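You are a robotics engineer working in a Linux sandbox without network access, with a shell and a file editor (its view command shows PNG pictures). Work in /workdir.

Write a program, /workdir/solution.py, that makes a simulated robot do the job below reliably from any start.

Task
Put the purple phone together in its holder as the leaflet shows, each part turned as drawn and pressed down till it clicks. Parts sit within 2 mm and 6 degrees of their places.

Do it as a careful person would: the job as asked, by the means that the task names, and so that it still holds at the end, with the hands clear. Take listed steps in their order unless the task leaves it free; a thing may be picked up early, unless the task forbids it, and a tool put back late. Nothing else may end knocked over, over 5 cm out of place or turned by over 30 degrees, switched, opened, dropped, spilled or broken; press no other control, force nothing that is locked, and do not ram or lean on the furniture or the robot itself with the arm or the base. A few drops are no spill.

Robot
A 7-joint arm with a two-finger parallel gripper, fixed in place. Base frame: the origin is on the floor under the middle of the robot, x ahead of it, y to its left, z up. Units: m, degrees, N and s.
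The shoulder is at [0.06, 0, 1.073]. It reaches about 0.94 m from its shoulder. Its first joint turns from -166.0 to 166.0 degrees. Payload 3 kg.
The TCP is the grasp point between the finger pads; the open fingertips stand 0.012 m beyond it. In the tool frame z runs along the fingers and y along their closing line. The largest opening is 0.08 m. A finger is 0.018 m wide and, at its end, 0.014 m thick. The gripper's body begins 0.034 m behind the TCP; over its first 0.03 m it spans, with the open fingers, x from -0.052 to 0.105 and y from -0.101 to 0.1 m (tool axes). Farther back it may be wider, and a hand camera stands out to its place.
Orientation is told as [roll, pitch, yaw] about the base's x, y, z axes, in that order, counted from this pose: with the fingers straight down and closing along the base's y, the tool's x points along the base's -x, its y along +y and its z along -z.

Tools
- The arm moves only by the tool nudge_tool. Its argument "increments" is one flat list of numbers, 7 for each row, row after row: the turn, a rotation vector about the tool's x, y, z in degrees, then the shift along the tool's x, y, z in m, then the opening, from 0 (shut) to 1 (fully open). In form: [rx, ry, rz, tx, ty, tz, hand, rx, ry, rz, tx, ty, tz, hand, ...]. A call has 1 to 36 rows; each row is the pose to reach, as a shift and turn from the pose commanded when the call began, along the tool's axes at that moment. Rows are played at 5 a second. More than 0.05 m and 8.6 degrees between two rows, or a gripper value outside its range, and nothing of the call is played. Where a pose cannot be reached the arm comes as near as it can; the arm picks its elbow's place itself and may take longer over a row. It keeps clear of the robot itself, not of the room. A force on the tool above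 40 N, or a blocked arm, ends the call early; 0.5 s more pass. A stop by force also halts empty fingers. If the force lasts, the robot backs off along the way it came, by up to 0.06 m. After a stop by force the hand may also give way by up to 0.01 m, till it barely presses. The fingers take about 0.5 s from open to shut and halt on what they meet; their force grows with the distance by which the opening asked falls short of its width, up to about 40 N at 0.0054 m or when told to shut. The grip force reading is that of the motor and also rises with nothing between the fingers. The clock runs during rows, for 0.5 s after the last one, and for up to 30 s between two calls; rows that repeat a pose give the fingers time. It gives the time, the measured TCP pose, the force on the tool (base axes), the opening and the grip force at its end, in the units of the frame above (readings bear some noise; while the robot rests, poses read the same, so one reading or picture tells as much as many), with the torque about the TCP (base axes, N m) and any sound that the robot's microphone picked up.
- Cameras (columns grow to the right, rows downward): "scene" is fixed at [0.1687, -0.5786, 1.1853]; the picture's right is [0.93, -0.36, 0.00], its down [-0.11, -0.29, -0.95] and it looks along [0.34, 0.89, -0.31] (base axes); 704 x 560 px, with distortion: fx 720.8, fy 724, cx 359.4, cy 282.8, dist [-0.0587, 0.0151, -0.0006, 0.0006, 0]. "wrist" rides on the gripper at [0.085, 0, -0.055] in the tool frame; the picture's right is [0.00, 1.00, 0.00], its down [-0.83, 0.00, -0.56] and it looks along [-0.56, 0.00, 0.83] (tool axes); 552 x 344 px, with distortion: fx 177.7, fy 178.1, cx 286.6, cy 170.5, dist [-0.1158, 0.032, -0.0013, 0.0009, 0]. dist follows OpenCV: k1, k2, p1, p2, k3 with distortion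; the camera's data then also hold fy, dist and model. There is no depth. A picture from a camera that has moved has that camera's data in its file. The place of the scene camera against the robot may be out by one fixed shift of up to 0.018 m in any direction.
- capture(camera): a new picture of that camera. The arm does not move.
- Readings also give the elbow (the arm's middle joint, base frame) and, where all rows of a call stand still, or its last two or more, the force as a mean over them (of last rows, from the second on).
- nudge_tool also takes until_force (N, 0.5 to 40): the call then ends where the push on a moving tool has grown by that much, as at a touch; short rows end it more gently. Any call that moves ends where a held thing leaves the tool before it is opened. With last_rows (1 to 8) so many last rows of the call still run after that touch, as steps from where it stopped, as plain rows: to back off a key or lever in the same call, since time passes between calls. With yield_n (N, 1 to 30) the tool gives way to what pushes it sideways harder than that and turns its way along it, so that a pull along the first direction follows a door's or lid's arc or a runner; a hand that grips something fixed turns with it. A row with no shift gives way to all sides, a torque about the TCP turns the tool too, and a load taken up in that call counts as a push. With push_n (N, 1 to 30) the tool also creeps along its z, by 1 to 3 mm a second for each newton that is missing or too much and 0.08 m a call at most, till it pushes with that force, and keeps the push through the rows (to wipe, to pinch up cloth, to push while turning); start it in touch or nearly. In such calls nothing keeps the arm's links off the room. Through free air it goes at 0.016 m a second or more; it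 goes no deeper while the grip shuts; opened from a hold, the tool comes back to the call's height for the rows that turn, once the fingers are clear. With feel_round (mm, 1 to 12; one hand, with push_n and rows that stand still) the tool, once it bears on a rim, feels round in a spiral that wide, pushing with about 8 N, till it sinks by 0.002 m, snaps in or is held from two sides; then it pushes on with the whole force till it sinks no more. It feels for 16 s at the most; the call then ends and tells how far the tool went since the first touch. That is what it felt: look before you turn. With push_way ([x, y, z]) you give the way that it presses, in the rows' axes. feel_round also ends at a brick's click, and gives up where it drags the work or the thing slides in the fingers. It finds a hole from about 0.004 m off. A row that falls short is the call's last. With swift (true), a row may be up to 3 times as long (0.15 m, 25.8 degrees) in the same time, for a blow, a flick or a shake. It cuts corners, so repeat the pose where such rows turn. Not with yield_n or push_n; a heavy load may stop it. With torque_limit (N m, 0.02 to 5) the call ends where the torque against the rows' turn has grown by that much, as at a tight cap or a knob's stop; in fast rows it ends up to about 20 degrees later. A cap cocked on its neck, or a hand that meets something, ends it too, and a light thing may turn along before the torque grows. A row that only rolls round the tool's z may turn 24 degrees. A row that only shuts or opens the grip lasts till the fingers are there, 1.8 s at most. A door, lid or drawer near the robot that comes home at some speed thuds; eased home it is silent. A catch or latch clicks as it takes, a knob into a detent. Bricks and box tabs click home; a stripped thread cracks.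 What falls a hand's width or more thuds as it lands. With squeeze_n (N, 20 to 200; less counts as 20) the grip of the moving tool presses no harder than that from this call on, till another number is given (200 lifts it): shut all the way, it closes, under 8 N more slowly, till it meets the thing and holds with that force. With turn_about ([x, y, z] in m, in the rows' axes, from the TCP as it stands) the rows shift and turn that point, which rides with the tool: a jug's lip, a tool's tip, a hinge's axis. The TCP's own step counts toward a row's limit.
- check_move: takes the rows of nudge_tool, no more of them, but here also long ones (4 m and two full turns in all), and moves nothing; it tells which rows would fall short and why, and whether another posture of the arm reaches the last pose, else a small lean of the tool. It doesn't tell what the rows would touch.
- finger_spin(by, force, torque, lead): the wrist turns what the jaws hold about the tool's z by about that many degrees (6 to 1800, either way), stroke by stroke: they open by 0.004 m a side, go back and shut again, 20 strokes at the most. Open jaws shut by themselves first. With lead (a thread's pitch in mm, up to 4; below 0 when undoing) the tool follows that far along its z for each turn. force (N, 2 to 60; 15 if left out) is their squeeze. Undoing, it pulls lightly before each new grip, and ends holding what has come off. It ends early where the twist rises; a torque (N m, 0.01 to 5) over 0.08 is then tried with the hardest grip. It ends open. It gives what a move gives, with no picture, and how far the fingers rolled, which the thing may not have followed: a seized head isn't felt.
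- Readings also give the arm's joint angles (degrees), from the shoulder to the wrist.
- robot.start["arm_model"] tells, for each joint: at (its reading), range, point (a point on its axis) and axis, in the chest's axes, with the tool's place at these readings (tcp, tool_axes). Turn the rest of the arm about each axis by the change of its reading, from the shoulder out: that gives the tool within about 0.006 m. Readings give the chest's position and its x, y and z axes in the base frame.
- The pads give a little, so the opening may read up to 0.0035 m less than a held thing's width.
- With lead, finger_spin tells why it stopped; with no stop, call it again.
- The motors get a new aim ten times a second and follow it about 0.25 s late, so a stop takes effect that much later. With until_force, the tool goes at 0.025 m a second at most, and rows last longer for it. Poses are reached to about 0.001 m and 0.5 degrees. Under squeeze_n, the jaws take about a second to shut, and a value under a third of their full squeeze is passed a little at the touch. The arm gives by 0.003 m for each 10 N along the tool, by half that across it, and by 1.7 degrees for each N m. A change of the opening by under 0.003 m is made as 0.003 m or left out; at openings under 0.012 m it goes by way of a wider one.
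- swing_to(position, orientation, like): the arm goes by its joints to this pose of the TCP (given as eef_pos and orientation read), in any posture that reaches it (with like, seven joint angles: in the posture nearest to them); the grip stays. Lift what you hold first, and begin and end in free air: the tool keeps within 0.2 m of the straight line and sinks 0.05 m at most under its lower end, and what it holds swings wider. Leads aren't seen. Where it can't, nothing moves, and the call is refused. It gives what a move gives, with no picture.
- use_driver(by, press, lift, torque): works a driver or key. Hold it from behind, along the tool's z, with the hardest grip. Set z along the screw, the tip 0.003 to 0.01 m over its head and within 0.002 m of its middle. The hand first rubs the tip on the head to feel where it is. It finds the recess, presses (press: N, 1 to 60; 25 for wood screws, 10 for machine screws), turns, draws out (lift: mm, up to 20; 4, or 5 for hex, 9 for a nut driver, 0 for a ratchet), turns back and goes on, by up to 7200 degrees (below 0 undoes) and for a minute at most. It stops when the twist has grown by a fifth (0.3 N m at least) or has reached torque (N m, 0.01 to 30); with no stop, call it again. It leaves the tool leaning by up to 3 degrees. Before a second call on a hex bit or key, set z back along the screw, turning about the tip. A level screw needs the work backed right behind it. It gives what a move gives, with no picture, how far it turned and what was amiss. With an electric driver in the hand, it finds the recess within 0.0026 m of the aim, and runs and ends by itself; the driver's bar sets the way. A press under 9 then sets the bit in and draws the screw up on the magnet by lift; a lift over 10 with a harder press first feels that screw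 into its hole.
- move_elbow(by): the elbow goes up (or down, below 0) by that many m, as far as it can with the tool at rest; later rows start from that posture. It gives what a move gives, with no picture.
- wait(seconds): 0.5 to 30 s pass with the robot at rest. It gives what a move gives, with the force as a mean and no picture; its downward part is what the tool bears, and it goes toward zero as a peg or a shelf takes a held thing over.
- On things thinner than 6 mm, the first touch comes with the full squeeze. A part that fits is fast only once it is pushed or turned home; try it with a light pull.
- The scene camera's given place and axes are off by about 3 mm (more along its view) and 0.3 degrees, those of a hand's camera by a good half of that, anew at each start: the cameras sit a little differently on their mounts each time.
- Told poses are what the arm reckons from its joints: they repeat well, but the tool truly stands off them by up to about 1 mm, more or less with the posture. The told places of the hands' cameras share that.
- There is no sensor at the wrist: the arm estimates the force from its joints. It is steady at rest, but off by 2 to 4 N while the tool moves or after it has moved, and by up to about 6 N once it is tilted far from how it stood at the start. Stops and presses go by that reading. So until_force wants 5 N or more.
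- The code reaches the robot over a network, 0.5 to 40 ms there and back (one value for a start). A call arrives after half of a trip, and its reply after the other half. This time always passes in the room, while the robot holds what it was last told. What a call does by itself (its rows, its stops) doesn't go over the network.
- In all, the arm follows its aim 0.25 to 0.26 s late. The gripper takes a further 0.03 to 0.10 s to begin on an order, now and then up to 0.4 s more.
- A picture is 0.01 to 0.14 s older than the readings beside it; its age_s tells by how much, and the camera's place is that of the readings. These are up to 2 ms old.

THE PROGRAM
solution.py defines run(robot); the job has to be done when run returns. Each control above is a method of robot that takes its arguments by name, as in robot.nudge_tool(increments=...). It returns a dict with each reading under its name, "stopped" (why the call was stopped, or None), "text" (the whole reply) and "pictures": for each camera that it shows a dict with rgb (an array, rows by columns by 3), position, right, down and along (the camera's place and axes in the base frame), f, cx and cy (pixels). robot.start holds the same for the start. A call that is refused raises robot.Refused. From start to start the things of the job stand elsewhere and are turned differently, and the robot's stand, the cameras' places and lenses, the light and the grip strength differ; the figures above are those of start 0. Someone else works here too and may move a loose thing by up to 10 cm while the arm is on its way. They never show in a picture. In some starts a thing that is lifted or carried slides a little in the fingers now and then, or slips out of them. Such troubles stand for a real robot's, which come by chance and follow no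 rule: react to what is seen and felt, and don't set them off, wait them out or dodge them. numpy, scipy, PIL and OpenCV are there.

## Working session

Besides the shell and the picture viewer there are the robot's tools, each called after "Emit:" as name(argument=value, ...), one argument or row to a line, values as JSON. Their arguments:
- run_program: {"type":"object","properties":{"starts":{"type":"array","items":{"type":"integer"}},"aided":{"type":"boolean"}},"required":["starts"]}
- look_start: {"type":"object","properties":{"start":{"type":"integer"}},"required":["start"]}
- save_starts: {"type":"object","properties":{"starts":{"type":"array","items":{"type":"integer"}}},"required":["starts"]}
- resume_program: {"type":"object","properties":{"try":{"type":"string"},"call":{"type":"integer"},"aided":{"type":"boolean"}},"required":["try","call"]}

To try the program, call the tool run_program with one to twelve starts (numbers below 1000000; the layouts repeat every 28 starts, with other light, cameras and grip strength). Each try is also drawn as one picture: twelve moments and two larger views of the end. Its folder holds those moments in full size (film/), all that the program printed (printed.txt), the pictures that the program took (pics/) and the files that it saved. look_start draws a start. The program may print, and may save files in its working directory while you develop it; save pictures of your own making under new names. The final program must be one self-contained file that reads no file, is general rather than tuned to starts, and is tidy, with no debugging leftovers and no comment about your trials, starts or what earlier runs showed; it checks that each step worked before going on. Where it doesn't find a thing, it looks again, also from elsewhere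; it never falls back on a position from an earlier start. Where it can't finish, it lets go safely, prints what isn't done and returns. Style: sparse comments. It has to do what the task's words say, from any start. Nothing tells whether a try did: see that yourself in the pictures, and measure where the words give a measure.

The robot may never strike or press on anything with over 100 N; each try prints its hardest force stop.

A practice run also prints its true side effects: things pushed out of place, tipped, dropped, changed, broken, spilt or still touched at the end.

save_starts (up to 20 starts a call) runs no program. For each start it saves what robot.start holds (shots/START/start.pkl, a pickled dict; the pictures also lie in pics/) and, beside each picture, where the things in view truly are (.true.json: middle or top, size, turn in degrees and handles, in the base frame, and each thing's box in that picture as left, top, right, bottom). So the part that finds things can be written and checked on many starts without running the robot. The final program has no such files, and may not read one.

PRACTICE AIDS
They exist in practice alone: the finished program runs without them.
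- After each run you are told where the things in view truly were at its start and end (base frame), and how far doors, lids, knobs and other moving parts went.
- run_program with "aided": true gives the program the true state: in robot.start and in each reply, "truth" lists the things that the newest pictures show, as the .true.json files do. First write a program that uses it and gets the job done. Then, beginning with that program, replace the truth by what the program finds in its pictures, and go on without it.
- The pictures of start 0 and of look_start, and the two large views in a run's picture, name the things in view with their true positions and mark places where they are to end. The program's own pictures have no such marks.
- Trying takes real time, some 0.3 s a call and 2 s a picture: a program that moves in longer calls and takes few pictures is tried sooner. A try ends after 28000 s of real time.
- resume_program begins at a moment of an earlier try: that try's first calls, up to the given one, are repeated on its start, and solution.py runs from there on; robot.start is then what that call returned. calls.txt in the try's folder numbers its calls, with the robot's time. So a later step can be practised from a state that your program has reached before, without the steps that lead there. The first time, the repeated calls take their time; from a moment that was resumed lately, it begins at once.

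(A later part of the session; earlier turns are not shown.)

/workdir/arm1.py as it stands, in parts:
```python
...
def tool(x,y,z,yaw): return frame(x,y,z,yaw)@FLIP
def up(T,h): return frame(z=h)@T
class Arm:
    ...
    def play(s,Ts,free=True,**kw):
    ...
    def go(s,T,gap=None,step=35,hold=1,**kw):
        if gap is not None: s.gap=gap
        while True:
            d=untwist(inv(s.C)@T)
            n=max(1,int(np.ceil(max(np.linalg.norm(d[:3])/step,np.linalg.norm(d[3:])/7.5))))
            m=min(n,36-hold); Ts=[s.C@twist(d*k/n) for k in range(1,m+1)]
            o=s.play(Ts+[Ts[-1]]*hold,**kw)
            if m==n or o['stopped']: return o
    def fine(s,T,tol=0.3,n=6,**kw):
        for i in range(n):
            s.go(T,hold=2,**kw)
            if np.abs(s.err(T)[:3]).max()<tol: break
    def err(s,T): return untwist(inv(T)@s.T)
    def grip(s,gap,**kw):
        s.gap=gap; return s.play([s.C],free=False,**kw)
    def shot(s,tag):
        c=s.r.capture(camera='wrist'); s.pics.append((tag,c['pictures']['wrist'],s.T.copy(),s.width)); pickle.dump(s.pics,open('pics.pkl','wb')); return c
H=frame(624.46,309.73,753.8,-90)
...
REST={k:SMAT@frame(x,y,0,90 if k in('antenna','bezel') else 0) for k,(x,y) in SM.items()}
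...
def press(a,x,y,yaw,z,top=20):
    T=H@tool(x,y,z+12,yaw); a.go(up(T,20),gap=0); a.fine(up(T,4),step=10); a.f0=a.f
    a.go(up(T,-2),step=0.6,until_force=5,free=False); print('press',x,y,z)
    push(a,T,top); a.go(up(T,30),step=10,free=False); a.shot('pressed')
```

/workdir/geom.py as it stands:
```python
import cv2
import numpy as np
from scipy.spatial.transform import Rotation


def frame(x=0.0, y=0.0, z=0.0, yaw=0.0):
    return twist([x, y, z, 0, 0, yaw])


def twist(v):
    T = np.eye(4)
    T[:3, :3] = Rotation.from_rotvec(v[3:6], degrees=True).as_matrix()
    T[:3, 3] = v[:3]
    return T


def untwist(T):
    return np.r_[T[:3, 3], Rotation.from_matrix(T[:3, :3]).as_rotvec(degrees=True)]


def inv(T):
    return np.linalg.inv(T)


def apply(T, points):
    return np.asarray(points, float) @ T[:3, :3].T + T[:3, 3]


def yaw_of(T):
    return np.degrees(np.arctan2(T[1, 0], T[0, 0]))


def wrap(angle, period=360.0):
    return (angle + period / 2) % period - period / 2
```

View /workdir/start0/pics/000_scene.png

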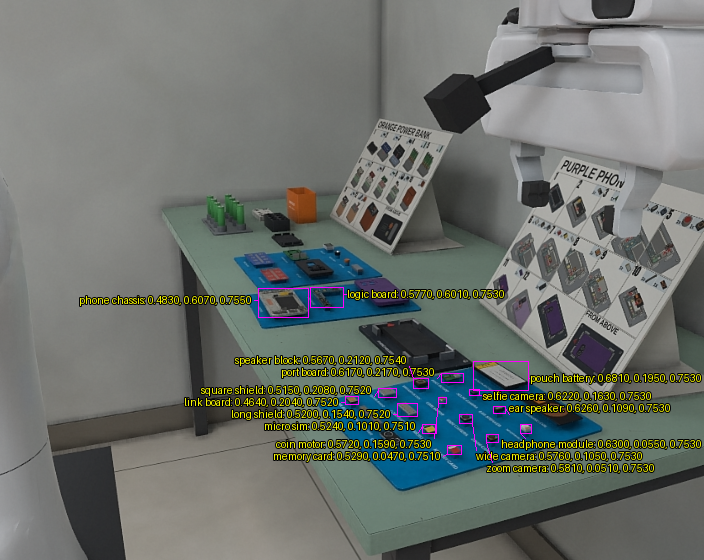

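View /workdir/tmp/leaf.png

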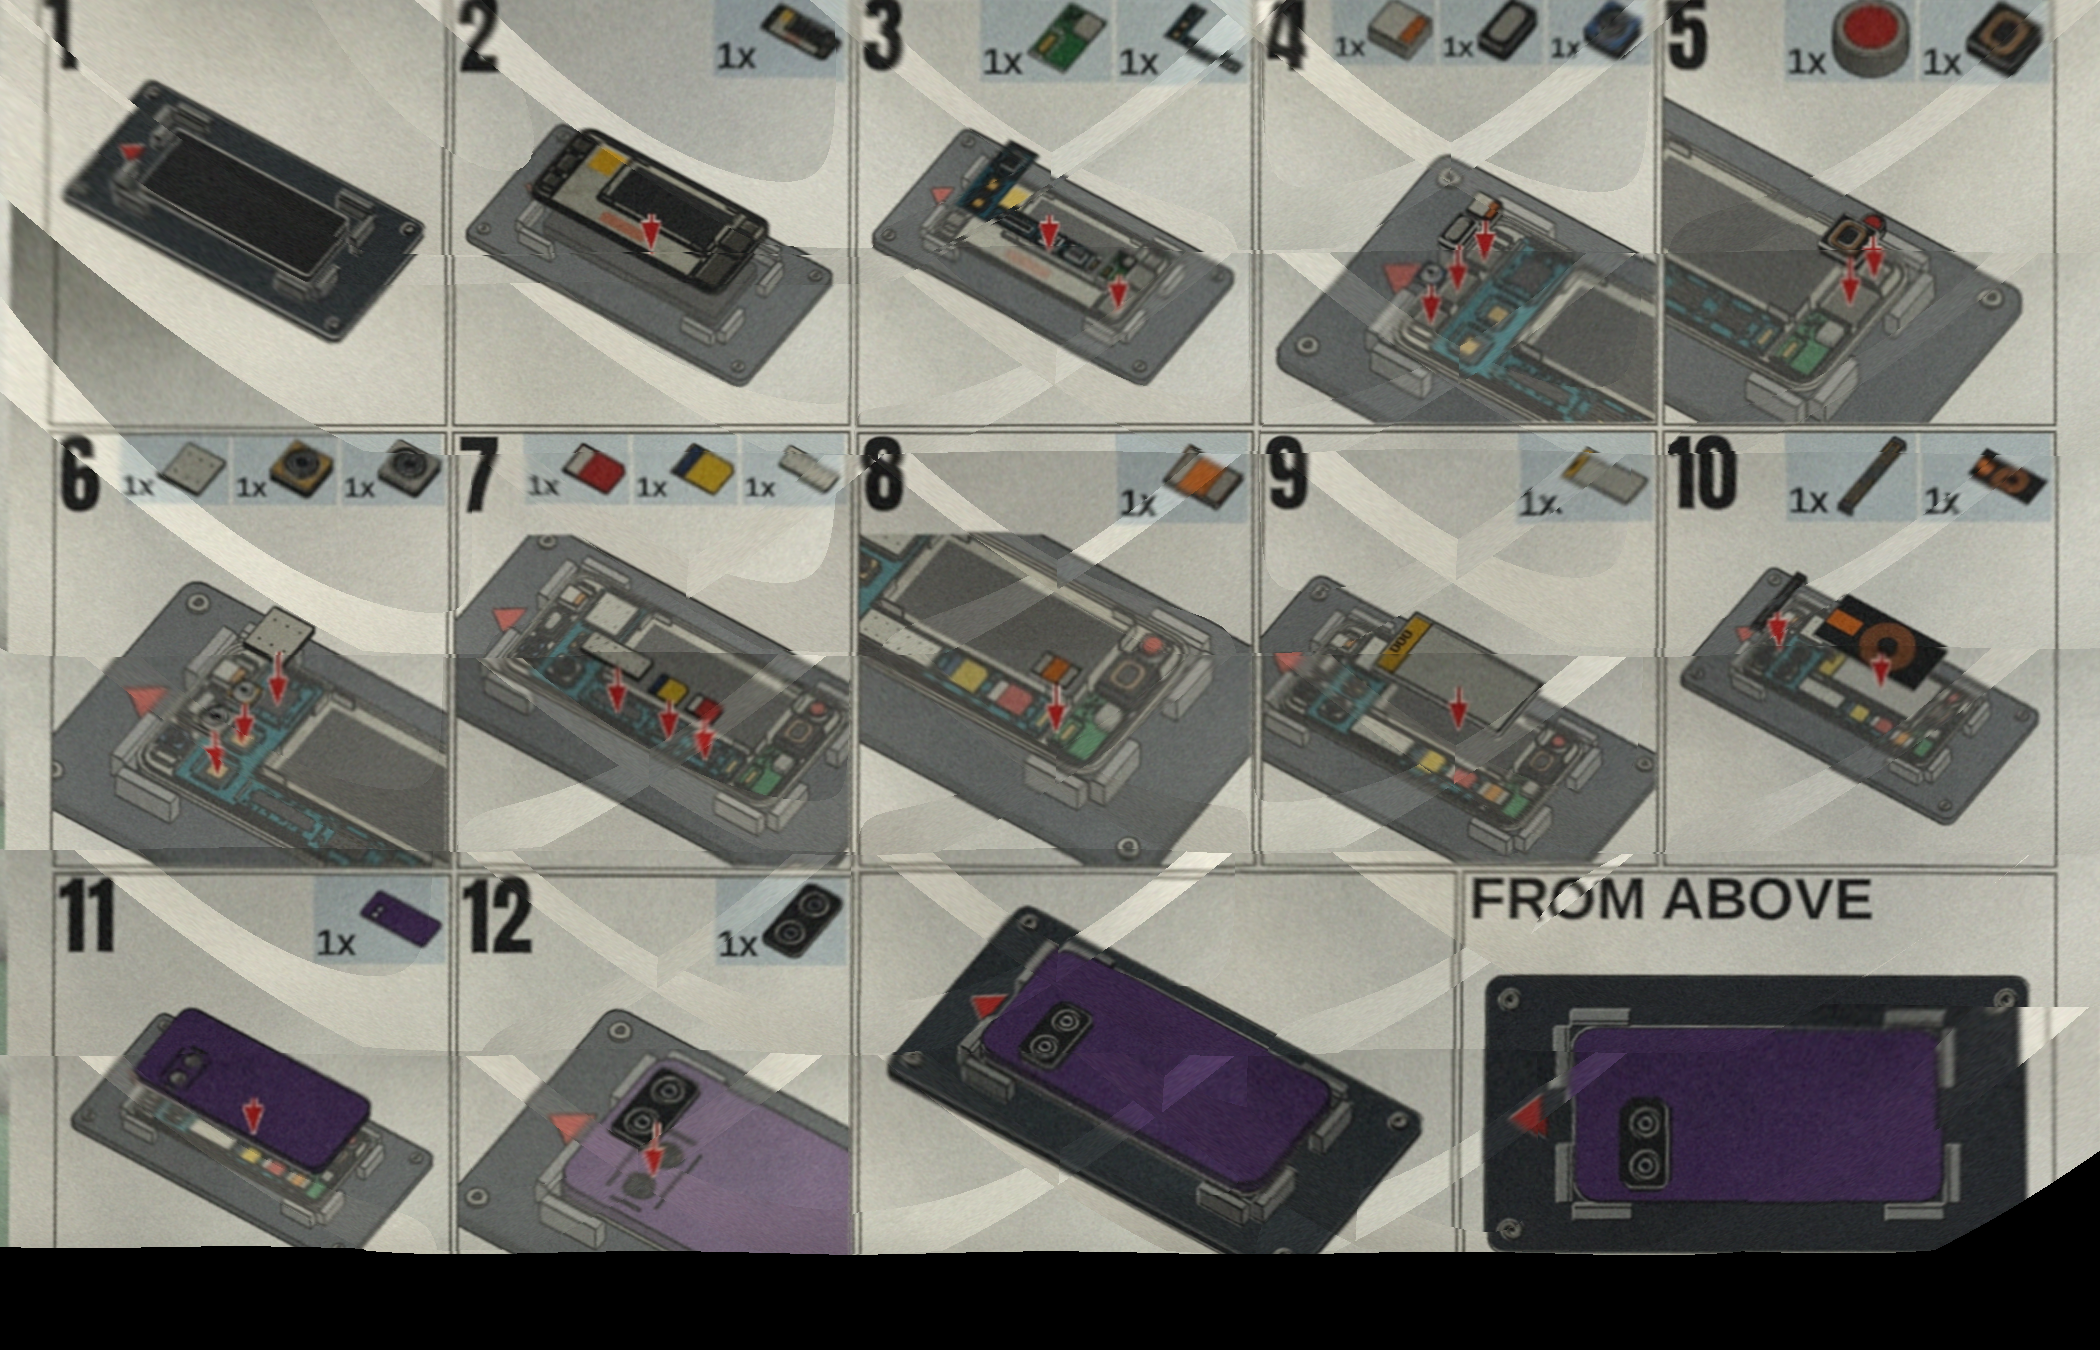

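```bash
cd /workdir && ls runs runs/009_start1 && cat runs/009_start1/printed.txt && cat runs/009_start1/calls.txt | cut -c1-150 && cat tmp/r1.txt tmp/r2.txt
```

```text
runs:
002_start1
003_start1
004_start1
005_start1
006_start1
007_start1
008_start1
009_start1

runs/009_start1:
calls.txt
film
film.png
pics
pics.pkl
printed.txt
solution.py
chassis gripped 65.5 18.1 [ 0.13 -0.55 -0.2  -0.2  -0.2   0.07] [-0.18  0.61  0.17]
  lifted 65.5 None [31.5, 45.5, 22.4, 97.7, -23.9, 41.5, -18.5]
chassis touch [-0.17 -0.14 -0.5   0.    0.   -0.3 ] stop seat tip z -1.5
   z -1.0 xy [-0.17 -0.14] f [-0.22  0.19  2.22] w 65.5
   z -1.1 xy [-0.27 -0.14] f [-0.69  0.01  4.31] w 65.5
   z -1.1 xy [-0.27 -0.24] f [-2.06 -0.79  8.95] w 65.5
   z -1.2 xy [-0.27 -0.14] f [0.06 0.67 9.91] w 65.5
   z -1.7 xy [-0.27 -0.24] f [-0.9  -0.06 13.22] w 65.5
   z -2.0 xy [-0.27 -0.24] f [-2.68 -0.9  16.2 ] w 65.5
   z -2.1 xy [-0.27 -0.24] f [-3.97 -1.61 18.51] w 65.5
   z -2.0 xy [-0.37 -0.14] f [-3.9  -3.27 20.31] w 65.5
   z -2.2 xy [-0.37 -0.24] f [-3.99 -1.22 23.22] w 65.60000000000001
   z -2.3 xy [-0.47 -0.24] f [-3.68 -3.   25.92] w 65.5
port gripped 14.200000000000001 16.3 [ 0.16  0.25 -0.2   0.1   0.2  -0.1 ] [-0.36  0.22  0.09]
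  lifted 14.200000000000001 None [8.2, 34.3, 4.1, 114.0, -4.5, 32.1, 10.7]
port touch [-0.84 -0.03 -5.9   0.1   0.    0.  ] stop seat tip z 1.8
   z 7.7 xy [-0.84 -0.03] f [-0.29  0.73  1.05] w 14.200000000000001
   z 7.7 xy [-0.24  1.07] f [0.11 0.23 3.2 ] w 14.200000000000001
   z 7.6 xy [-0.64  1.07] f [-0.23  0.33  6.94] w 14.200000000000001
   z 7.6 xy [-1.04  0.97] f [-0.14  0.07  7.91] w 14.200000000000001
   z 7.6 xy [-0.84  1.67] f [ 0.02 -0.49 12.16] w 14.200000000000001
board gripped 15.100000000000001 17.4 [-0.04  0.29 -0.1   0.   -0.3   0.2 ] [-0.14  0.61 -0.25]
  lifted 15.100000000000001 None [30.9, 52.9, 20.9, 82.7, -22.2, 48.2, -25.5]
board touch [-0.87  0.26 -6.    0.   -0.1   0.3 ] stop seat tip z 1.8
   z 7.8 xy [-0.87  0.26] f [-0.41  0.23  0.3 ] w 15.100000000000001
   z 7.7 xy [-0.87  0.16] f [-0.42 -0.01  2.32] w 15.100000000000001
   z 7.5 xy [-0.97  0.06] f [-1.95 -1.05  6.72] w 15.100000000000001
   z 7.5 xy [-0.97  0.06] f [-0.75 -0.16  7.98] w 15.100000000000001
   z 7.3 xy [-0.87 -0.04] f [-2.52 -1.36 11.88] w 15.100000000000001
   z 7.3 xy [-0.87 -0.14] f [-3.56 -2.09 14.32] w 15.100000000000001
1 0.9 s nudge_tool
2 5.6 s nudge_tool
3 7.3 s nudge_tool
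4 8.4 s nudge_tool
5 9.6 s nudge_tool
6 10.7 s nudge_tool
7 11.8 s nudge_tool
8 12.9 s nudge_tool
9 14.0 s nudge_tool
10 15.1 s nudge_tool
11 16.6 s nudge_tool
12 16.6 s capture
13 18.9 s nudge_tool
14 20.4 s nudge_tool
15 20.4 s capture
16 23.9 s nudge_tool
17 25.1 s nudge_tool
18 26.1 s nudge_tool
19 27.3 s nudge_tool
20 28.4 s nudge_tool
21 29.5 s nudge_tool
22 30.6 s nudge_tool
23 31.7 s nudge_tool
24 32.8 s nudge_tool
25 33.9 s nudge_tool
26 34.6 s nudge_tool
27 35.8 s nudge_tool
28 37.3 s nudge_tool
29 37.3 s capture
30 38.2 s nudge_tool
31 41.3 s nudge_tool
32 43.0 s nudge_tool
33 44.1 s nudge_tool
34 45.2 s nudge_tool
35 46.4 s nudge_tool
36 47.5 s nudge_tool
37 49.0 s nudge_tool
38 49.0 s capture
39 50.6 s nudge_tool
40 52.1 s nudge_tool
41 53.2 s nudge_tool
42 54.3 s nudge_tool
43 55.4 s nudge_tool
44 56.5 s nudge_tool
45 57.6 s nudge_tool
46 57.6 s capture
47 59.6 s nudge_tool
48 60.7 s nudge_tool
49 61.8 s nudge_tool
50 62.9 s nudge_tool
51 64.0 s nudge_tool
52 64.7 s nudge_tool
53 65.9 s nudge_tool
54 67.2 s nudge_tool
55 67.2 s capture
56 68.1 s nudge_tool
57 71.2 s nudge_tool
58 72.9 s nudge_tool
59 74.0 s nudge_tool
60 75.1 s nudge_tool
61 76.2 s nudge_tool
62 77.3 s nudge_tool
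63 78.9 s nudge_tool
64 78.9 s capture
65 81.0 s nudge_tool
66 82.5 s nudge_tool
67 83.6 s nudge_tool
68 84.7 s nudge_tool
69 85.8 s nudge_tool
70 86.9 s nudge_tool
71 88.0 s nudge_tool
72 88.0 s capture
73 89.4 s nudge_tool
74 90.5 s nudge_tool
75 91.6 s nudge_tool
76 92.7 s nudge_tool
77 93.8 s nudge_tool
78 94.9 s nudge_tool
79 95.6 s nudge_tool
80 96.5 s nudge_tool
81 97.8 s nudge_tool
82 97.8 s capture
chassis [472.96 525.18 751.    -0.    -0.   -95.43] 0.6
    [ -0.07  -0.13 140.14  66.02   9.     0.     3.29] silver
    [ -0.12  -0.08 135.26  61.37   7.     4.64   4.64] floor
    [-42.95  15.85  15.8   19.72   0.5    1.88   1.88] yellow
    [ 8.98  8.84 71.83 33.81  0.2   1.79  1.79] black
    [ -6.05 -21.11  32.09   8.03   1.     1.86   1.86] pink
    [-61.49  15.72   8.82   7.7    0.2    2.48   2.48] grey
    [-61.45  -0.02   6.8   12.81   0.2    1.83   1.83] grey
    [-61.5  -16.12   7.66   8.02   0.2    2.09   2.09] grey
    [57.42 23.61  7.63  7.63  3.82  1.87  1.87] grey
    [57.86  8.21 13.54 15.15  0.2   1.98  1.98] grey
    [ 57.43 -14.72  13.59  24.33   0.2    1.72   1.72] grey
board [566.46 516.31 751.    -0.    -0.   -95.28] 0.28
    [-38.83  -0.07  22.    57.81   0.5    0.     1.34] teal
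    [ -0.13 -21.04  98.58  15.84   0.5    0.     1.59] teal
    [-38.88  17.    10.56  12.56   0.2    1.45   1.45] chip
    [-39.04  -3.03   8.72   8.66   0.2    1.92   1.92] black
    [-39.03 -18.9   10.87  10.64   0.2    2.11   2.11] black
    [-38.97  -3.02   5.43   5.4    0.2    1.32   1.32] gold
    [-39.04 -18.99   5.4    5.37   0.2    1.4    1.4 ] gold
    [-11.05 -21.06  23.48   5.45   0.2    1.4    1.4 ] chip
    [ 15.54 -21.01  13.22   9.97   0.3    1.2    3.46] chip
    [ 34.01 -21.03  12.92   8.66   0.3    1.2    3.21] chip
    [ 47.45 -21.24   2.66   8.1    0.2    1.42   1.42] gold
shell [661.84 507.   751.    -0.    -0.   -95.55] 0.32
    [ -0.14  -0.03 140.52  66.24   9.     0.     4.76] purple
    [-43.05  -3.02   9.41   9.41   4.71   4.49   4.49] hole
    [-43.13 -18.93   9.45   9.45   4.73   4.36   4.36] hole
port [651.48 129.56 751.     0.     0.   -85.5 ] 0.66
    [ 0.1  -0.12 15.07 25.35  0.5   0.    1.28] green
    [-3.95 -6.4   2.72  8.3   0.2   1.59  1.59] gold
    [4.02 6.17 6.84 8.62 0.8  1.2  4.03] steel
selfie [655.72  75.73 751.     0.     0.   -85.5 ] 0.83
    [ 0.07 -0.06  8.71  8.83  0.6   0.    3.02] black
    [ 0.03 -0.05  8.59  8.51  0.2   3.29  3.29] blue
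    [-0.03 -0.09  7.03  7.03  3.51  3.    3.7 ] lens
    [ 0.01 -0.04  4.99  4.99  2.5   4.01  4.01] glass
wide [610.11  17.97 751.     0.     0.   -85.5 ] 0.89
    [-0.02  0.11 12.04 12.07  0.6   0.    2.77] black
    [-0.04  0.09 11.81 11.78  0.2   3.03  3.03] steel
    [-0.03 -0.01  9.33  9.33  4.66  3.    3.51] lens
    [-0.14  0.13  6.71  6.71  3.35  3.66  3.66] glass
zoom [614.35 -35.86 751.     0.     0.   -85.5 ] 0.89
    [0.05 0.16 9.81 9.87 0.6  0.   3.26] black
    [-0.02  0.07  9.4   9.32  0.2   2.79  2.79] brass
    [-0.04  0.03  7.7   7.7   3.85  3.    3.38] lens
    [0.01 0.14 5.6  5.6  2.8  3.55 3.55] glass
ear [659.96  21.89 751.     0.     0.   -85.5 ] 0.92
    [-0.01 -0.03  7.73 13.82  1.5   0.    3.77] black
    [-0.01 -0.03  4.61 10.52  2.2   4.04  4.04] steel
headphone [664.19 -31.94 751.     0.     0.   -85.5 ] 0.87
    [ 0.08 -0.1  10.13  9.12  1.    0.    3.84] white
    [3.2  0.   2.46 6.87 0.2  4.04 4.04] orange
speaker [601.64 125.64 751.     0.     0.   -85.5 ] 0.84
    [-0.03  0.   14.81 15.8   2.    0.    4.58] black
    [-0.04 -0.   10.1  12.06  3.    4.96  4.96] copper
    [-0.01 -0.    5.86  7.84  1.8   5.    5.  ] chip
coin [605.87  71.8  751.     0.     0.   -85.5 ] 0.81
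    [ 0.01 -0.05  9.01  9.01  4.51  0.    3.85] steel
    [-0.03 -0.04  6.38  6.38  3.19  4.23  4.23] red
square [549.8  121.56 751.     0.     0.   -85.5 ] 0.81
    [-0.07 -0.03 17.01 19.16  0.6   0.    2.19] steel
long [554.03  67.72 751.     0.     0.   -85.5 ] 0.77
    [-0.04  0.01 29.94 12.12  0.6   0.    2.13] steel
sim [558.27  13.89 751.     0.     0.   -85.5 ] 0.89
    [-0.04 -0.03 15.09 12.12  0.8   0.    0.5 ] yellow
    [-4.93  0.1   3.49 10.21  0.2   0.64  0.64] navy
memory [562.51 -39.94 751.     0.     0.   -85.5 ] 0.86
    [-0.06  0.09 15.27 11.26  0.8   0.    0.4 ] red
    [-4.95  0.16  4.02  9.64  0.2   0.69  0.69] white
link [497.96 117.48 751.     0.     0.   -85.5 ] 0.92
    [-0.14  0.15 15.01 10.94  0.5   0.    2.22] black
    [-0.14  0.15 14.74 10.62  0.2   2.38  2.38] steel
    [-0.07  0.03  6.3   9.93  0.2   2.35  2.35] orange
battery [715.41 107.51 751.     0.     0.   -85.5 ] 0.91
    [-0.01 -0.32 75.38 37.46  1.5   0.    4.1 ] black
    [-31.94   0.02   9.82  34.31   1.     3.73   3.73] yellow
    [ 5.1  -0.07 62.44 34.45  1.    3.88  3.88] white
coil [723.88  -0.16 751.     0.     0.   -85.5 ] 0.83
    [-0.02 -0.16 75.58 37.58  0.5   0.    0.79] black
    [-26.87  -0.07  20.34  12.46   0.2    0.96   0.96] orange
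    [ 5.11 -0.   35.1  35.1  17.55  0.87  0.87] copper
    [ 5.11 -0.   12.73 12.73  6.36  0.9   0.9 ] black
antenna [502.19  63.64 751.     0.     0.     4.5 ] 0.56
    [-0.05 23.93  7.38  2.78  0.3   0.    4.42] leg
    [  0.05 -23.98   7.64   2.38   0.3    0.     4.65] leg
    [ 0.07  0.07  7.58 49.85  0.6   4.5   5.74] grey
bezel [506.43   9.81 751.     0.     0.     4.5 ] 0.81
    [-0.04  0.   17.06 32.9   3.5   0.    1.93] steel
    [ 0.07  0.03 16.18 32.26  3.    2.22  2.22] black
    [ 0.09  8.08 11.2  11.2   5.6   2.12  2.12] ring
    [ 0.11 -7.92 11.14 11.14  5.57  2.13  2.13] ring
    [0.07 8.02 9.02 9.02 4.51 2.15 2.15] black
    [ 0.07 -7.95  9.08  9.08  4.54  2.14  2.14] black
holder [624.46 309.73 740.     0.     0.   -89.99] 0.67
    [ -0.03   0.31 203.74 103.36   6.     0.     5.24] slate
    [-93.03 -43.28   7.64   7.64   3.82   6.98   6.98] screw
    [-93.08 -43.05   3.01   3.01   1.51   7.24   7.24] recess
    [-92.77  42.71   7.47   7.47   3.73   7.17   7.17] screw
    [-92.79  42.88   3.87   3.87   1.94   7.3    7.3 ] recess
    [ 92.93 -43.13   7.84   7.84   3.92   6.97   6.97] screw
    [ 92.91 -42.91   3.11   3.11   1.55   7.34   7.34] recess
    [92.99 42.64  7.8   7.8   3.9   6.79  6.79] screw
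    [93.   42.83  3.66  3.66  1.83  7.21  7.21] recess
    [ -0.06  -0.15 125.78  50.04   2.     6.    13.53] pad
    [-59.17 -36.4   22.27   6.08   0.3    6.    16.76] bracket
    [-73.15 -21.97   7.    22.29   0.3    6.    16.78] bracket
    [-59.05  36.37  22.33   6.55   0.3    6.    16.27] bracket
    [-73.05  22.03   6.86  22.28   0.3    6.    16.83] bracket
    [ 59.07 -36.4   22.33   5.93   0.3    6.    16.81] bracket
    [ 73.25 -21.98   6.3   22.1    0.3    6.    16.96] bracket
    [59.27 36.3  22.75  6.91  0.3   6.   16.04] bracket
    [73.25 21.92  6.39 22.3   0.3   6.   16.91] bracket
```

```bash
cd /workdir && cat refine.py refine2.py sweep.py vis.py
```

```text
from engine import *
from models0 import *
import pickle,sweep,sys,time
V=[]
for p,c in zip(sweep.P,sweep.C):
    v=View(p[1]); v.pose=np.eye(4); v.pose[:3,:3]=c.R.T; v.pose[:3,3]=c.p*1000; v.clear[208:]=0; V.append(v)
mat=frame(612,45,751,-85.5)
POSE={k:mat@frame(x,y,0,90 if k in('antenna','bezel') else 0) for k,(x,y) in SM.items()}
POSE.update(chassis=frame(473,525,751,-95.4),board=frame(567,516.3,751,-95.4),shell=frame(661.6,506.5,751,-95.4),holder=frame(624.6,309.5,740,-90))
def views_of(k,n=10,rmax=140):
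    out=[]
    for v in V:
        s=inv(v.pose)@POSE[k]; uv=v.pixels(s[:3,3]); d=POSE[k][:3,3]-v.pose[:3,3]
        if 60<uv[0]<490 and 15<uv[1]<195 and np.linalg.norm(d)<rmax and s[2,3]>0 and -d[2]/np.linalg.norm(d)>0.5: out.append((np.linalg.norm(d),v))
    return [v for _,v in sorted(out,key=lambda a:a[0])[:n]]
np.set_printoptions(precision=2,suppress=True,linewidth=150)
if __name__=='__main__':
    for k in M:
        vs=views_of(k,rmax=170); t=time.time()
        p,ms=fit([(v,M[k]) for v in vs],lambda p:[inv(v.pose)@POSE[k]@twist(p) for v in vs],[3,3,3,0,0,3])
        each=np.array([fit([(v,M[k])],lambda q:[inv(v.pose)@POSE[k]@twist(p)@twist(q)],[3,3,0,0,0,3],(0.7,))[0][[0,1,5]] for v in vs])
        print(k,len(vs),p[[0,1,2,5]],'score',np.round(np.mean([m.score for m in ms]),2),'sd',each.std(0),round(time.time()-t,1),flush=True)
from refine import *
def tune(model,vs,T,fix=(),iters=8,idx=(0,1,2,3,6),seen=None):
    model=[list(l) for l in model]
    par=[(i,j) for i in range(len(model)) for j in idx if (i,j) not in fix]
    def mod(d):
        m=[list(l) for l in model]
        for (i,j),e in zip(par,d):
            flat=model[i][5]==model[i][6]; rnd=abs(model[i][4]*2-model[i][2])<1e-6 and model[i][2]==model[i][3]
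            if rnd and j==3: continue
            m[i][j]+=e
            if rnd and j==2: m[i][3]+=e; m[i][4]+=e/2
            if j==6 and flat: m[i][5]+=e
        return [tuple(l) for l in m]
    d=np.zeros(len(par)); S=seen or [inv(v.pose)@T for v in vs]
    for it in range(iters):
        H=np.eye(len(par))*30; g=-30*d; sc=[]
        for v,s in zip(vs,S):
            m=Match(v,mod(d),s,0.6); r=m.compare(s); J=[]; sc.append(m.score)
            for k in range(len(par)):
                m.model=mod(d+0.05*np.eye(len(par))[k]); J.append(m.change(s)/0.05)
            J=np.array(J); H+=J@J.T; g+=J@r
        st=np.linalg.solve(H,g); d+=np.clip(st,-.5,.5)
        if np.abs(st).max()<0.02: break
    return mod(d),np.mean(sc)
def show(k,m,sc):
    print(k,round(sc,2))
    for l in m: print('   ',np.array(l[:7]),l[7])
if __name__=='__main__':
    for k in sys.argv[1:]:
        vs=views_of(k,12,170)
        p,ms=fit([(v,M[k]) for v in vs],lambda p:[inv(v.pose)@POSE[k]@twist(p) for v in vs],[3,3,0,0,0,3] if k not in SM else [0,0,0,0,0,0.01])
        T=POSE[k]@twist(p) if k not in SM else frame(611.98,45.2,751,-85.5)@frame(*SM[k],0,90 if k in('antenna','bezel') else 0)
        show(k+' '+str(untwist(T)),*tune(M[k],vs,T))
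from ba import *
he,d,pts=pickle.load(open('ba.pkl','rb'))
bad=(np.abs(d[:,:3]).max(1)>0.0006)|(np.abs(d[:,3:]).max(1)>0.003); d[bad]=0
C=cams(he,d)
def world(ctr,yaw,z,w,h,s):
    X,Y=np.meshgrid((np.arange(round(w/s))+.5)*s-w/2,h/2-(np.arange(round(h/s))+.5)*s)
    a=np.radians(yaw); return np.stack([ctr[0]+X*np.cos(a)-Y*np.sin(a),ctr[1]+X*np.sin(a)+Y*np.cos(a),X*0+z],-1)
def samp(c,W,minel=0.6,rmax=0.135):
    uv=c.proj(W).astype(np.float32); D=W-c.p; r=np.linalg.norm(D,axis=-1)
    ok=(uv[...,0]>5)&(uv[...,0]<546)&(uv[...,1]>3)&(uv[...,1]<208)&(r<rmax)&(-D[...,2]/r>minel)&(D@c.R[2]/r>0.55)
    return cv2.remap(c.rgb,uv[...,0],uv[...,1],cv2.INTER_CUBIC).astype(np.float32),ok,(-D[...,2]/r)**3/r**2
def fuse(ctr,yaw,z,w,h,s=0.0001,cs=None,**k):
    W=world(ctr,yaw,z,w,h,s); S=0;N=1e-9
    for c in cs or C:
        if np.hypot(*(c.p[:2]-ctr))>0.2: continue
        im,ok,wt=samp(c,W,**k); wt=(wt*ok)**2; S=S+im*wt[...,None]; N=N+wt
    return S/N[...,None]
def ruler(im,w,h,step=5):
    im=(np.clip((im/255.)**(1/1.5),0,1)*255).astype(np.uint8).copy(); s=w*1000/im.shape[1]
    for x in range(-int(w*500//step)*step,int(w*500)+1,step):
        u=int(round((x+w*500)/s-.5))
        for y in range(-int(h*500//step)*step,int(h*500)+1,step):
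            v=int(round((h*500-y)/s-.5)); cv2.drawMarker(im,(u,v),(255,0,255),cv2.MARKER_CROSS,5)
            if x==-int(w*500//step)*step+step and y%10==0: cv2.putText(im,str(y),(2,v+4),0,0.45,(255,255,0))
        if x%10==0: cv2.putText(im,str(x),(u-10,12),0,0.45,(255,255,0))
    return im
def height(ctr,yaw,x,y,w,h,zs=np.arange(0.742,0.762,0.0002),cs=None):
    a=np.radians(yaw); c0=np.array(ctr)+1e-3*np.array([x*np.cos(a)-y*np.sin(a),x*np.sin(a)+y*np.cos(a)]); sc=[]
    vs=[c for c in cs or C if all(samp(c,world(c0,yaw,z,w*1e-3,h*1e-3,0.001))[1].all() for z in (zs[0],zs[-1]))]
    for z in zs:
        W=world(c0,yaw,z,w*1e-3,h*1e-3,0.0003); V=[]
        for c in vs:
            im=samp(c,W)[0]; im=im-im.mean((0,1)); V.append(im.ravel()/np.linalg.norm(im))
        sc.append(np.linalg.norm(np.mean(V,0)))
    k=int(np.clip(np.argmax(sc),1,len(zs)-2)); o=(sc[k-1]-sc[k+1])/2/(sc[k-1]-2*sc[k]+sc[k+1])
    return round((zs[k]+o*(zs[1]-zs[0]))*1e3-751,2),round(sc[k],2),len(vs)
from lib0 import *
import pickle
def ortho(c,ctr,yaw,z,w,h,s=0.0002):
    X,Y=np.meshgrid((np.arange(round(w/s))+.5)*s-w/2,h/2-(np.arange(round(h/s))+.5)*s)
    a=np.radians(yaw); W=np.stack([ctr[0]+X*np.cos(a)-Y*np.sin(a),ctr[1]+X*np.sin(a)+Y*np.cos(a),X*0+z],-1)
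    uv=c.proj(W).astype(np.float32)
    return cv2.remap(c.rgb,uv[...,0],uv[...,1],cv2.INTER_CUBIC)
def save(f,im,g=1.0):
    cv2.imwrite(f,(np.clip((im/255.)**(1/g),0,1)*255).astype(np.uint8)[...,::-1])
def grid(ims,n):
    ims=list(ims)
    while len(ims)%n: ims.append(ims[0]*0)
    return np.vstack([np.hstack(ims[k:k+n]) for k in range(0,len(ims),n)])
```

```bash
cd /workdir && cat > ex8.py <<'EOF'
def run(robot):
    a=Arm(robot)
    print(robot.start['text']); print(list(robot.start.keys()))
    press(a,60,-14.7,180,7,top=30)
    print(a.o['text'])
    press(a,15,-25,180,6,top=30)
    print(a.o['text'])
EOF
cat geom.py arm1.py ex8.py > solution.py
```

```text
(no output)
```

Emit:
resume_program(
  try="009_start1",
  call=81,
  aided=true,
)

```text
start 1: the program ran to its end; ended at 142 s after 38 calls; force stops 0; side effects: none; picture: runs/010_start1/film.png
truly, at the start (base frame, m): phone chassis middle [0.473, 0.525, 0.755], turned -95.0 degrees; logic board middle [0.567, 0.516, 0.753], turned -95.0 degrees; port board middle [0.652, 0.129, 0.753], turned -86.0 degrees; selfie camera middle [0.656, 0.076, 0.753], turned -86.0 degrees; ear speaker middle [0.66, 0.022, 0.753], turned -86.0 degrees; headphone module middle [0.665, -0.032, 0.753], turned -86.0 degrees; speaker block middle [0.602, 0.126, 0.754], turned -86.0 degrees; coin motor middle [0.606, 0.072, 0.753], turned -86.0 degrees; wide camera middle [0.611, 0.018, 0.753], turned -86.0 degrees; zoom camera middle [0.615, -0.036, 0.753], turned -86.0 degrees; square shield middle [0.55, 0.121, 0.752], turned -86.0 degrees; long shield middle [0.555, 0.068, 0.752], turned -86.0 degrees; micro sim middle [0.559, 0.014, 0.751], turned -86.0 degrees; memory card middle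 [0.563, -0.04, 0.751], turned -86.0 degrees; link board middle [0.499, 0.117, 0.752], turned -86.0 degrees; pouch battery middle [0.716, 0.107, 0.753], turned -86.0 degrees
truly, at the end (base frame, m): phone chassis middle [0.625, 0.31, 0.758], turned -90.0 degrees; logic board middle [0.625, 0.314, 0.758], turned -90.0 degrees; port board middle [0.61, 0.252, 0.758], turned -91.0 degrees; speaker block middle [0.602, 0.126, 0.754], turned -86.0 degrees; square shield middle [0.55, 0.121, 0.752], turned -86.0 degrees; long shield middle [0.555, 0.068, 0.752], turned -86.0 degrees; micro sim middle [0.559, 0.014, 0.751], turned -86.0 degrees; memory card middle [0.563, -0.04, 0.751], turned -86.0 degrees; link board middle [0.499, 0.117, 0.752], turned -86.0 degrees; antenna cover middle [0.503, 0.064, 0.754], turned 4.0 degrees; back shell middle [0.663, 0.507, 0.754], turned -95.0 degrees; camera bezel middle [0.507, 0.01, 0.752], turned 4.0 degrees; large parts rest middle [0.565, 0.517, 0.748], turned -95.0 degrees; small parts rest middle [0.612, 0.045, 0.748], turned -86.0 degrees; phone leaflet middle [0.902, 0.228, 0.873], turned -94.0 degrees; port cover middle [0.685, 0.7, 0.754], turned 0.0 degrees
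.0], [0.0, 0.0, 1.0]]
['stopped', 'text', 'clock', 'eef_pos', 'orientation', 'force', 'ft_torque', 'gripper_width', 'grip_force', 'joint angles', 'elbow', "joints allow a turn about the tool's z of", 'chest position', 'chest axes', 'truth', 'pictures', 'arm_model']
press 60 -14.7 7
   z 8.1 xy [0.53 0.26] f [ 0.17 -0.14  2.23] w 0.0
   z 7.8 xy [ 0.43 -0.14] f [-0.37 -0.24  5.2 ] w 0.0
   z 7.8 xy [-0.17 -0.74] f [-0.17 -1.67  7.82] w 0.0
   z 7.4 xy [ 0.03 -0.84] f [0.19 0.1  8.89] w 0.0
   z 7.3 xy [ 0.13 -0.94] f [-0.88 -0.02 11.66] w 0.0
    >> ['heard: snap'] ['heard']
   z 6.2 xy [ 0.33 -0.94] f [-1.82 -2.46 14.49] w 0.0
   z 6.2 xy [ 0.43 -1.04] f [-1.23 -1.97 16.39] w 0.0
   z 6.1 xy [ 0.43 -1.14] f [-3.26 -2.75 20.76] w 0.0
   z 6.0 xy [ 0.43 -1.14] f [-4.25 -3.15 23.06] w 0.0
   z 5.9 xy [ 0.43 -1.14] f [-3.71 -2.5  26.53] w 0.0
   z 5.9 xy [ 0.43 -1.14] f [-4.66 -2.88 28.77] w 0.0
   z 5.8 xy [ 0.43 -1.04] f [-4.21 -2.29 31.99] w 0.0
clock: 122.5
eef_pos: [0.6095, 0.2496, 0.8023]
orientation: [0.0, 0.1, 89.8]
force: [-0.2, 1.2, -0.1]
ft_torque: [0.04, -0.15, -0.09]
gripper_width: 0.0
grip_force: 22.1
joint angles: [3.3, 35.7, 21.0, 113.9, -22.1, 34.2, -50.7]
elbow: [0.3051, 0.0439, 1.2839]
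joints allow a turn about the tool's z of: [220.0, -180.0]
chest position: [-0.0, -0.0001, 1.0729]
chest axes: [[1.0, 0.0, 0.0], [0.0, 1.0, 0.0], [0.0, 0.0, 1.0]]
press 15 -25 6
   z 7.7 xy [-0.07 -0.24] f [-1.07 -0.12  1.9 ] w 0.0
   z 7.5 xy [-0.27 -0.34] f [-1.87 -0.63  5.01] w 0.0
   z 7.4 xy [-0.27 -0.24] f [-0.86  0.05  6.65] w 0.0
   z 6.8 xy [-0.37 -0.04] f [-1.35 -0.37  8.67] w 0.0
   z 6.7 xy [-0.47 -0.14] f [-2.13 -0.82 10.88] w 0.0
   z 6.5 xy [-0.57 -0.34] f [-3.98 -2.   15.29] w 0.0
   z 6.5 xy [-0.57 -0.24] f [-2.77 -0.96 16.77] w 0.0
   z 6.3 xy [-0.57 -0.24] f [-4.52 -1.96 21.1 ] w 0.0
    >> ['heard: snap'] ['heard']
   z 5.6 xy [-0.27 -0.04] f [-5.79 -2.8  22.13] w 0.0
   z 5.6 xy [-0.27 -0.04] f [-6.2  -2.85 25.15] w 0.0
   z 5.6 xy [-0.27  0.06] f [-4.52 -1.6  26.34] w 0.0
   z 5.5 xy [-0.27  0.06] f [-6.23 -2.52 30.74] w 0.0
clock: 142.0
eef_pos: [0.5992, 0.2945, 0.8011]
orientation: [0.1, -0.2, 90.4]
force: [-0.6, 0.7, -1.2]
ft_torque: [0.03, -0.2, -0.22]
gripper_width: 0.0
grip_force: 22.9
joint angles: [7.3, 37.4, 21.4, 111.4, -22.3, 35.2, -47.3]
elbow: [0.307, 0.0619, 1.2781]
joints allow a turn about the tool's z of: [210.0, -180.0]
chest position: [-0.0, 0.0001, 1.073]
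chest axes: [[1.0, 0.0, 0.0], [0.0, 1.0, 0.0], [0.0, 0.0, 1.0]]
```

```bash
cd /workdir
cat > arm2.py <<'EOF'
# seat x,y,z, height | grip x,y,yaw,width,tip, lowest tip z | press x,y,yaw, top
J=dict(chassis=(0,0,0,4, 0,0,180,66,-1.5,-3, 15,-25,180),
 port=(57.5,-14.7,1.8,4.2, 2.5,0,180,25.4,-0.2,4.2, 60,-14.7,180),
 board=(-4,0,1.8,3.5, -2,-21,180,16,-0.2,4.2, -40,-5,180),
 headphone=(-61.5,15.75,1.8,4, 0,0,90,10,1.8,4.6, -61.5,17,90),
 ear=(-61.5,0,1.8,4, 0,0,90,8,1.8,4.6, -61.5,0,90),
 selfie=(-61.5,-16,1.8,4, 0,0,90,9,1.3,4.6, -61.5,-18,90),
 coin=(57.5,23.6,1.8,4, 2.5,0,180,9,1.5,4.4, 60,24,180),
 speaker=(57.9,8.2,1.8,5, 2,0,180,16,3.0,6.4, 60,8.2,180),
 square=(-43,17,3.1,2.1, 0,0,180,19,0.5,4.9, -43,19,180),
 zoom=(-43,-3,3.1,4, 0,0,180,10,1.2,5.6, -43,-3,180),
 wide=(-43,-19,3.1,4, 0,-3,90,12,1.4,6.2, -43,-24,180),
 memory=(30,-21,4.6,.7, -3.5,0,180,11,-0.4,5.5, 30,-23,90),
 sim=(11.5,-21,4.6,.7, 0,0,180,12,-0.4,5.5, 11.5,-21,180),
 long=(-15,-21,3.1,2.1, 6,0,180,12,0.6,5.0, -15,-23,90),
 link=(48.5,-21,3.3,2.3, 0,-3,90,15,0.9,5.7, 48.5,-24,90),
 battery=(9,8.85,1.8,4, 0,0,180,37.6,2.0,5.7, 9,8.85,180),
 antenna=(-61.5,0,1.8,5.7, 0,0,180,50,2.8,4.5, -61.5,0,180),
 coil=(9,8.85,5.8,.9, 0,0,180,37.6,-0.4,6.0, 9,8.85,180),
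 shell=(0,0,4,4.8, 0,0,180,66,1,4, 0,0,90),
 bezel=(-43,-11,8.8,2.1, 0,0,90,17,0.6,9.5, -43,-11,180))
def pick(a,k,squeeze=20):
    sx,sy,sz,h,gx,gy,yaw,w,tip=J[k][:9]; G=tool(gx,gy,tip+12,yaw); T=REST[k]@G
    a.go(up(a.C,max(0,790-a.C[2,3]))); a.go(up(T,25),gap=min(80,w+6)); a.fine(T,step=10,tol=0.35,n=4); a.shot(k+' around')
    a.grip(0,squeeze_n=squeeze); G=inv(REST[k])@a.T; G[:3,3]+=G[:3,1]*((np.array([gx,gy,tip+12])-G[:3,3])@G[:3,1])
    print(k,'gripped',a.width,a.o['grip_force'],a.err(T),a.f)
    a.go(up(T,25),step=10); print('  lifted',a.width,a.o['stopped'],a.o['joint angles'])
    return G
def place(a,k,G):
    sx,sy,sz,h,gx,gy,yaw,w,tip,low=J[k][:10]; T=H@frame(sx,sy,sz+1.3)@G
    a.go(up(T,20)); a.fine(up(T,5),step=10,tol=0.35,n=4); a.f0=a.f; a.shot(k+' hover')
    for dz in (2,1,0,-1,-2,-3):
        a.play([up(T,dz)]*3,free=False); f=a.f-a.f0
        print('   foot',round(sz+1.3+a.T[2,3]-T[2,3],2),'tip',round(a.T[2,3]-12-H[2,3],2),'xy',a.err(T)[:2],'f',f)
        if f[2]>2.0: break
    a.grip(min(80,max(12.5,w+4))); a.go(up(T,15),step=5); a.shot(k+' placed')
def press(a,k,top=34):
    sx,sy,sz,h=J[k][:4]; x,y,yaw=J[k][10:]
    T=H@tool(x,y,sz+h+12,yaw); a.go(up(T,15),gap=0); a.grip(0); a.fine(up(T,4),step=10,tol=0.6,n=2); a.f0=a.f; log=[]
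    for dz in np.arange(0,-22,-2.):
        a.play([up(T,dz)]*2,free=False); f=a.f-a.f0; log.append((round(a.T[2,3]-12-H[2,3],1),round(f[2])))
        if a.o.get('heard') or f[2]>top: break
    print('   press',k,'top',sz+h,[(float(p),q) for p,q in log],a.o.get('heard'),a.err(T)[:2],f)
    a.go(up(T,15),step=10,free=False); a.go(H@tool(sx,sy-85,sz+h+12+15,90),gap=80); a.shot(k+' pressed')
def do(a,ks):
    for k in ks:
        G=pick(a,k); place(a,k,G); press(a,k)
EOF
cat > ex9.py <<'EOF'
def run(robot):
    a=Arm(robot)
    do(a,['headphone','ear','selfie','coin','speaker','square','zoom','wide'])
EOF
cat geom.py arm1.py arm2.py ex9.py > solution.py; python -c "
exec(open('solution.py').read())
T=H@tool(0,-85,20,90); print(apply(inv(H)@T,[85,0,-55]))"; tail -3 runs/010_start1/calls.txt
```

```text
[  -0. -170.   75.]
117 140.3 s nudge_tool
118 142.0 s nudge_tool
119 142.0 s capture
```

```bash
cd /workdir && sed -i 's/H@tool(sx,sy-85,sz+h+12+15,90)/H@tool(sx,sy+65,sz+h+12+10,90)/' arm2.py && cat geom.py arm1.py arm2.py ex9.py > solution.py
```

```text
(no output)
```

Emit:
resume_program(
  try="010_start1",
  call=118,
)

```text
start 1: the program ran to its end; ended at 397 s after 225 calls; force stops 0; side effects: none; picture: runs/011_start1/film.png
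truly, at the start (base frame, m): phone chassis middle [0.473, 0.525, 0.755], turned -95.0 degrees; logic board middle [0.567, 0.516, 0.753], turned -95.0 degrees; port board middle [0.652, 0.129, 0.753], turned -86.0 degrees; selfie camera middle [0.656, 0.076, 0.753], turned -86.0 degrees; ear speaker middle [0.66, 0.022, 0.753], turned -86.0 degrees; headphone module middle [0.665, -0.032, 0.753], turned -86.0 degrees; speaker block middle [0.602, 0.126, 0.754], turned -86.0 degrees; coin motor middle [0.606, 0.072, 0.753], turned -86.0 degrees; wide camera middle [0.611, 0.018, 0.753], turned -86.0 degrees; zoom camera middle [0.615, -0.036, 0.753], turned -86.0 degrees; square shield middle [0.55, 0.121, 0.752], turned -86.0 degrees; long shield middle [0.555, 0.068, 0.752], turned -86.0 degrees; micro sim middle [0.559, 0.014, 0.751], turned -86.0 degrees; memory card middle [0.563, -0.04, 0.751], turned -86.0 degrees; link board middle [0.499, 0.117, 0.752], turned -86.0 degrees; pouch battery middle [0.716, 0.107, 0.753], turned -86.0 degrees
truly, at the end (base frame, m): phone chassis middle [0.625, 0.31, 0.758], turned -90.0 degrees; logic board middle [0.625, 0.314, 0.758], turned -90.0 degrees; port board middle [0.611, 0.252, 0.758], turned -91.0 degrees; selfie camera middle [0.609, 0.371, 0.758], turned -90.0 degrees; ear speaker middle [0.625, 0.371, 0.758], turned -90.0 degrees; headphone module middle [0.641, 0.371, 0.758], turned -90.0 degrees; speaker block middle [0.634, 0.252, 0.759], turned -90.0 degrees; coin motor middle [0.649, 0.252, 0.758], turned -90.0 degrees; wide camera middle [0.607, 0.353, 0.76], turned -90.0 degrees; zoom camera middle [0.623, 0.353, 0.76], turned -90.0 degrees; square shield middle [0.643, 0.353, 0.759], turned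 -90.0 degrees; long shield middle [0.555, 0.068, 0.752], turned -86.0 degrees; micro sim middle [0.559, 0.014, 0.751], turned -86.0 degrees; memory card middle [0.563, -0.04, 0.751], turned -86.0 degrees; link board middle [0.499, 0.117, 0.752], turned -86.0 degrees; pouch battery middle [0.716, 0.107, 0.753], turned -86.0 degrees

coin gripped 7.6 18.9 [ 0.11 -0.02  0.    0.1  -0.3  -0.2 ] [-0.2   1.    0.56]
  lifted 7.6 None [-14.0, 31.0, 19.4, 125.0, -22.0, 27.3, -72.1]
   foot 5.5 tip 7.0 xy [0.   0.16] f [-0.62  0.29  0.04]
   foot 4.0 tip 5.5 xy [0.01 0.06] f [-0.65  0.12  0.09]
   foot 3.4 tip 4.9 xy [ 0.22 -0.14] f [-0.88 -0.53  0.94]
   foot 3.4 tip 4.9 xy [ 0.22 -0.14] f [-0.51 -0.46  2.79]
    >> ['heard: snap'] ['heard']
   press coin top 5.8 [(6.3, 0)] snap [-0.17 -0.04] [0.22 0.34 0.17]
speaker gripped 15.100000000000001 18.8 [-0.14 -0.22 -0.8  -0.3   0.3   0.1 ] [0.16 0.34 0.75]
  lifted 15.100000000000001 None [-8.0, 31.3, 19.3, 124.0, -21.9, 28.2, -66.3]
   foot 5.4 tip 9.2 xy [-0.12  0.08] f [-0.17  0.15  0.17]
   foot 4.5 tip 8.3 xy [ 0.08 -0.13] f [-0.59  0.08  0.33]
   foot 3.3 tip 7.1 xy [ 0.07 -0.23] f [-0.17 -0.08  0.4 ]
   foot 3.1 tip 6.9 xy [-0.13 -0.24] f [-0.22 -0.04  2.09]
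    >> ['heard: snap'] ['heard']
   press speaker top 6.8 [(7.5, 4)] snap [-0.07  0.06] [-1.77 -0.37  3.74]
square gripped 17.9 17.7 [-0.06  0.19 -0.2   0.2   0.1  -0.  ] [0.42 1.7  1.54]
  lifted 17.9 None [-8.0, 26.0, 18.8, 134.6, -22.6, 21.9, -64.3]
   foot 6.4 tip 7.1 xy [-0.11 -0.35] f [0.41 0.13 0.76]
   foot 5.3 tip 6.0 xy [-0.31 -0.34] f [-0.18  0.67  0.72]
   foot 4.9 tip 5.6 xy [-0.31 -0.34] f [-0.27  1.04  1.71]
   foot 4.6 tip 5.3 xy [-0.31 -0.44] f [-0.88  0.72  3.99]
    >> ['heard: snap'] ['heard']
   press square top 5.2 [(7.9, 4), (7.5, 7), (6.4, 10)] snap [ 0.03 -0.94] [-3.11 -1.4   9.63]
zoom gripped 9.1 18.2 [ 0.75 -0.19 -0.4  -0.1   0.1   0.  ] [0.14 1.04 0.68]
  lifted 9.1 None [-22.9, 31.1, 17.6, 124.3, -20.1, 27.3, -84.1]
   foot 6.5 tip 8.1 xy [ 0.08 -0.14] f [ 0.92  0.51 -0.21]
   foot 5.4 tip 7.0 xy [0.08 0.06] f [ 0.17  1.28 -0.5 ]
   foot 5.3 tip 6.9 xy [-0.02 -0.04] f [0.15 1.3  1.41]
   foot 5.2 tip 6.8 xy [0.18 0.26] f [0.99 2.07 2.89]
    >> ['heard: snap'] ['heard']
   press zoom top 7.1 [(9.4, 4), (9.2, 7), (8.4, 10)] snap [ 0.03 -0.34] [-2.55 -2.29 10.1 ]
wide gripped 11.1 18.8 [ 0.13 -0.12 -0.1  -0.1  -0.1  -0.2 ] [-2.28  0.97  1.28]
  lifted 11.1 None [0.9, 28.5, 0.9, 126.9, -0.8, 24.5, -2.3]
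   foot 6.5 tip 8.0 xy [0.23 0.08] f [-0.05 -0.22  0.78]
   foot 5.4 tip 6.9 xy [ 0.33 -0.23] f [-0.64 -0.16  0.7 ]
   foot 5.0 tip 6.5 xy [ 0.23 -0.13] f [-0.9  -0.45  1.78]
   foot 4.9 tip 6.4 xy [ 0.23 -0.13] f [-1.11 -0.63  2.93]
    >> ['heard: snap'] ['heard']
   press wide top 7.1 [(9.2, 4), (9.0, 7), (8.2, 10)] snap [-0.47 -0.34] [-3.87 -1.89 10.1 ]
```

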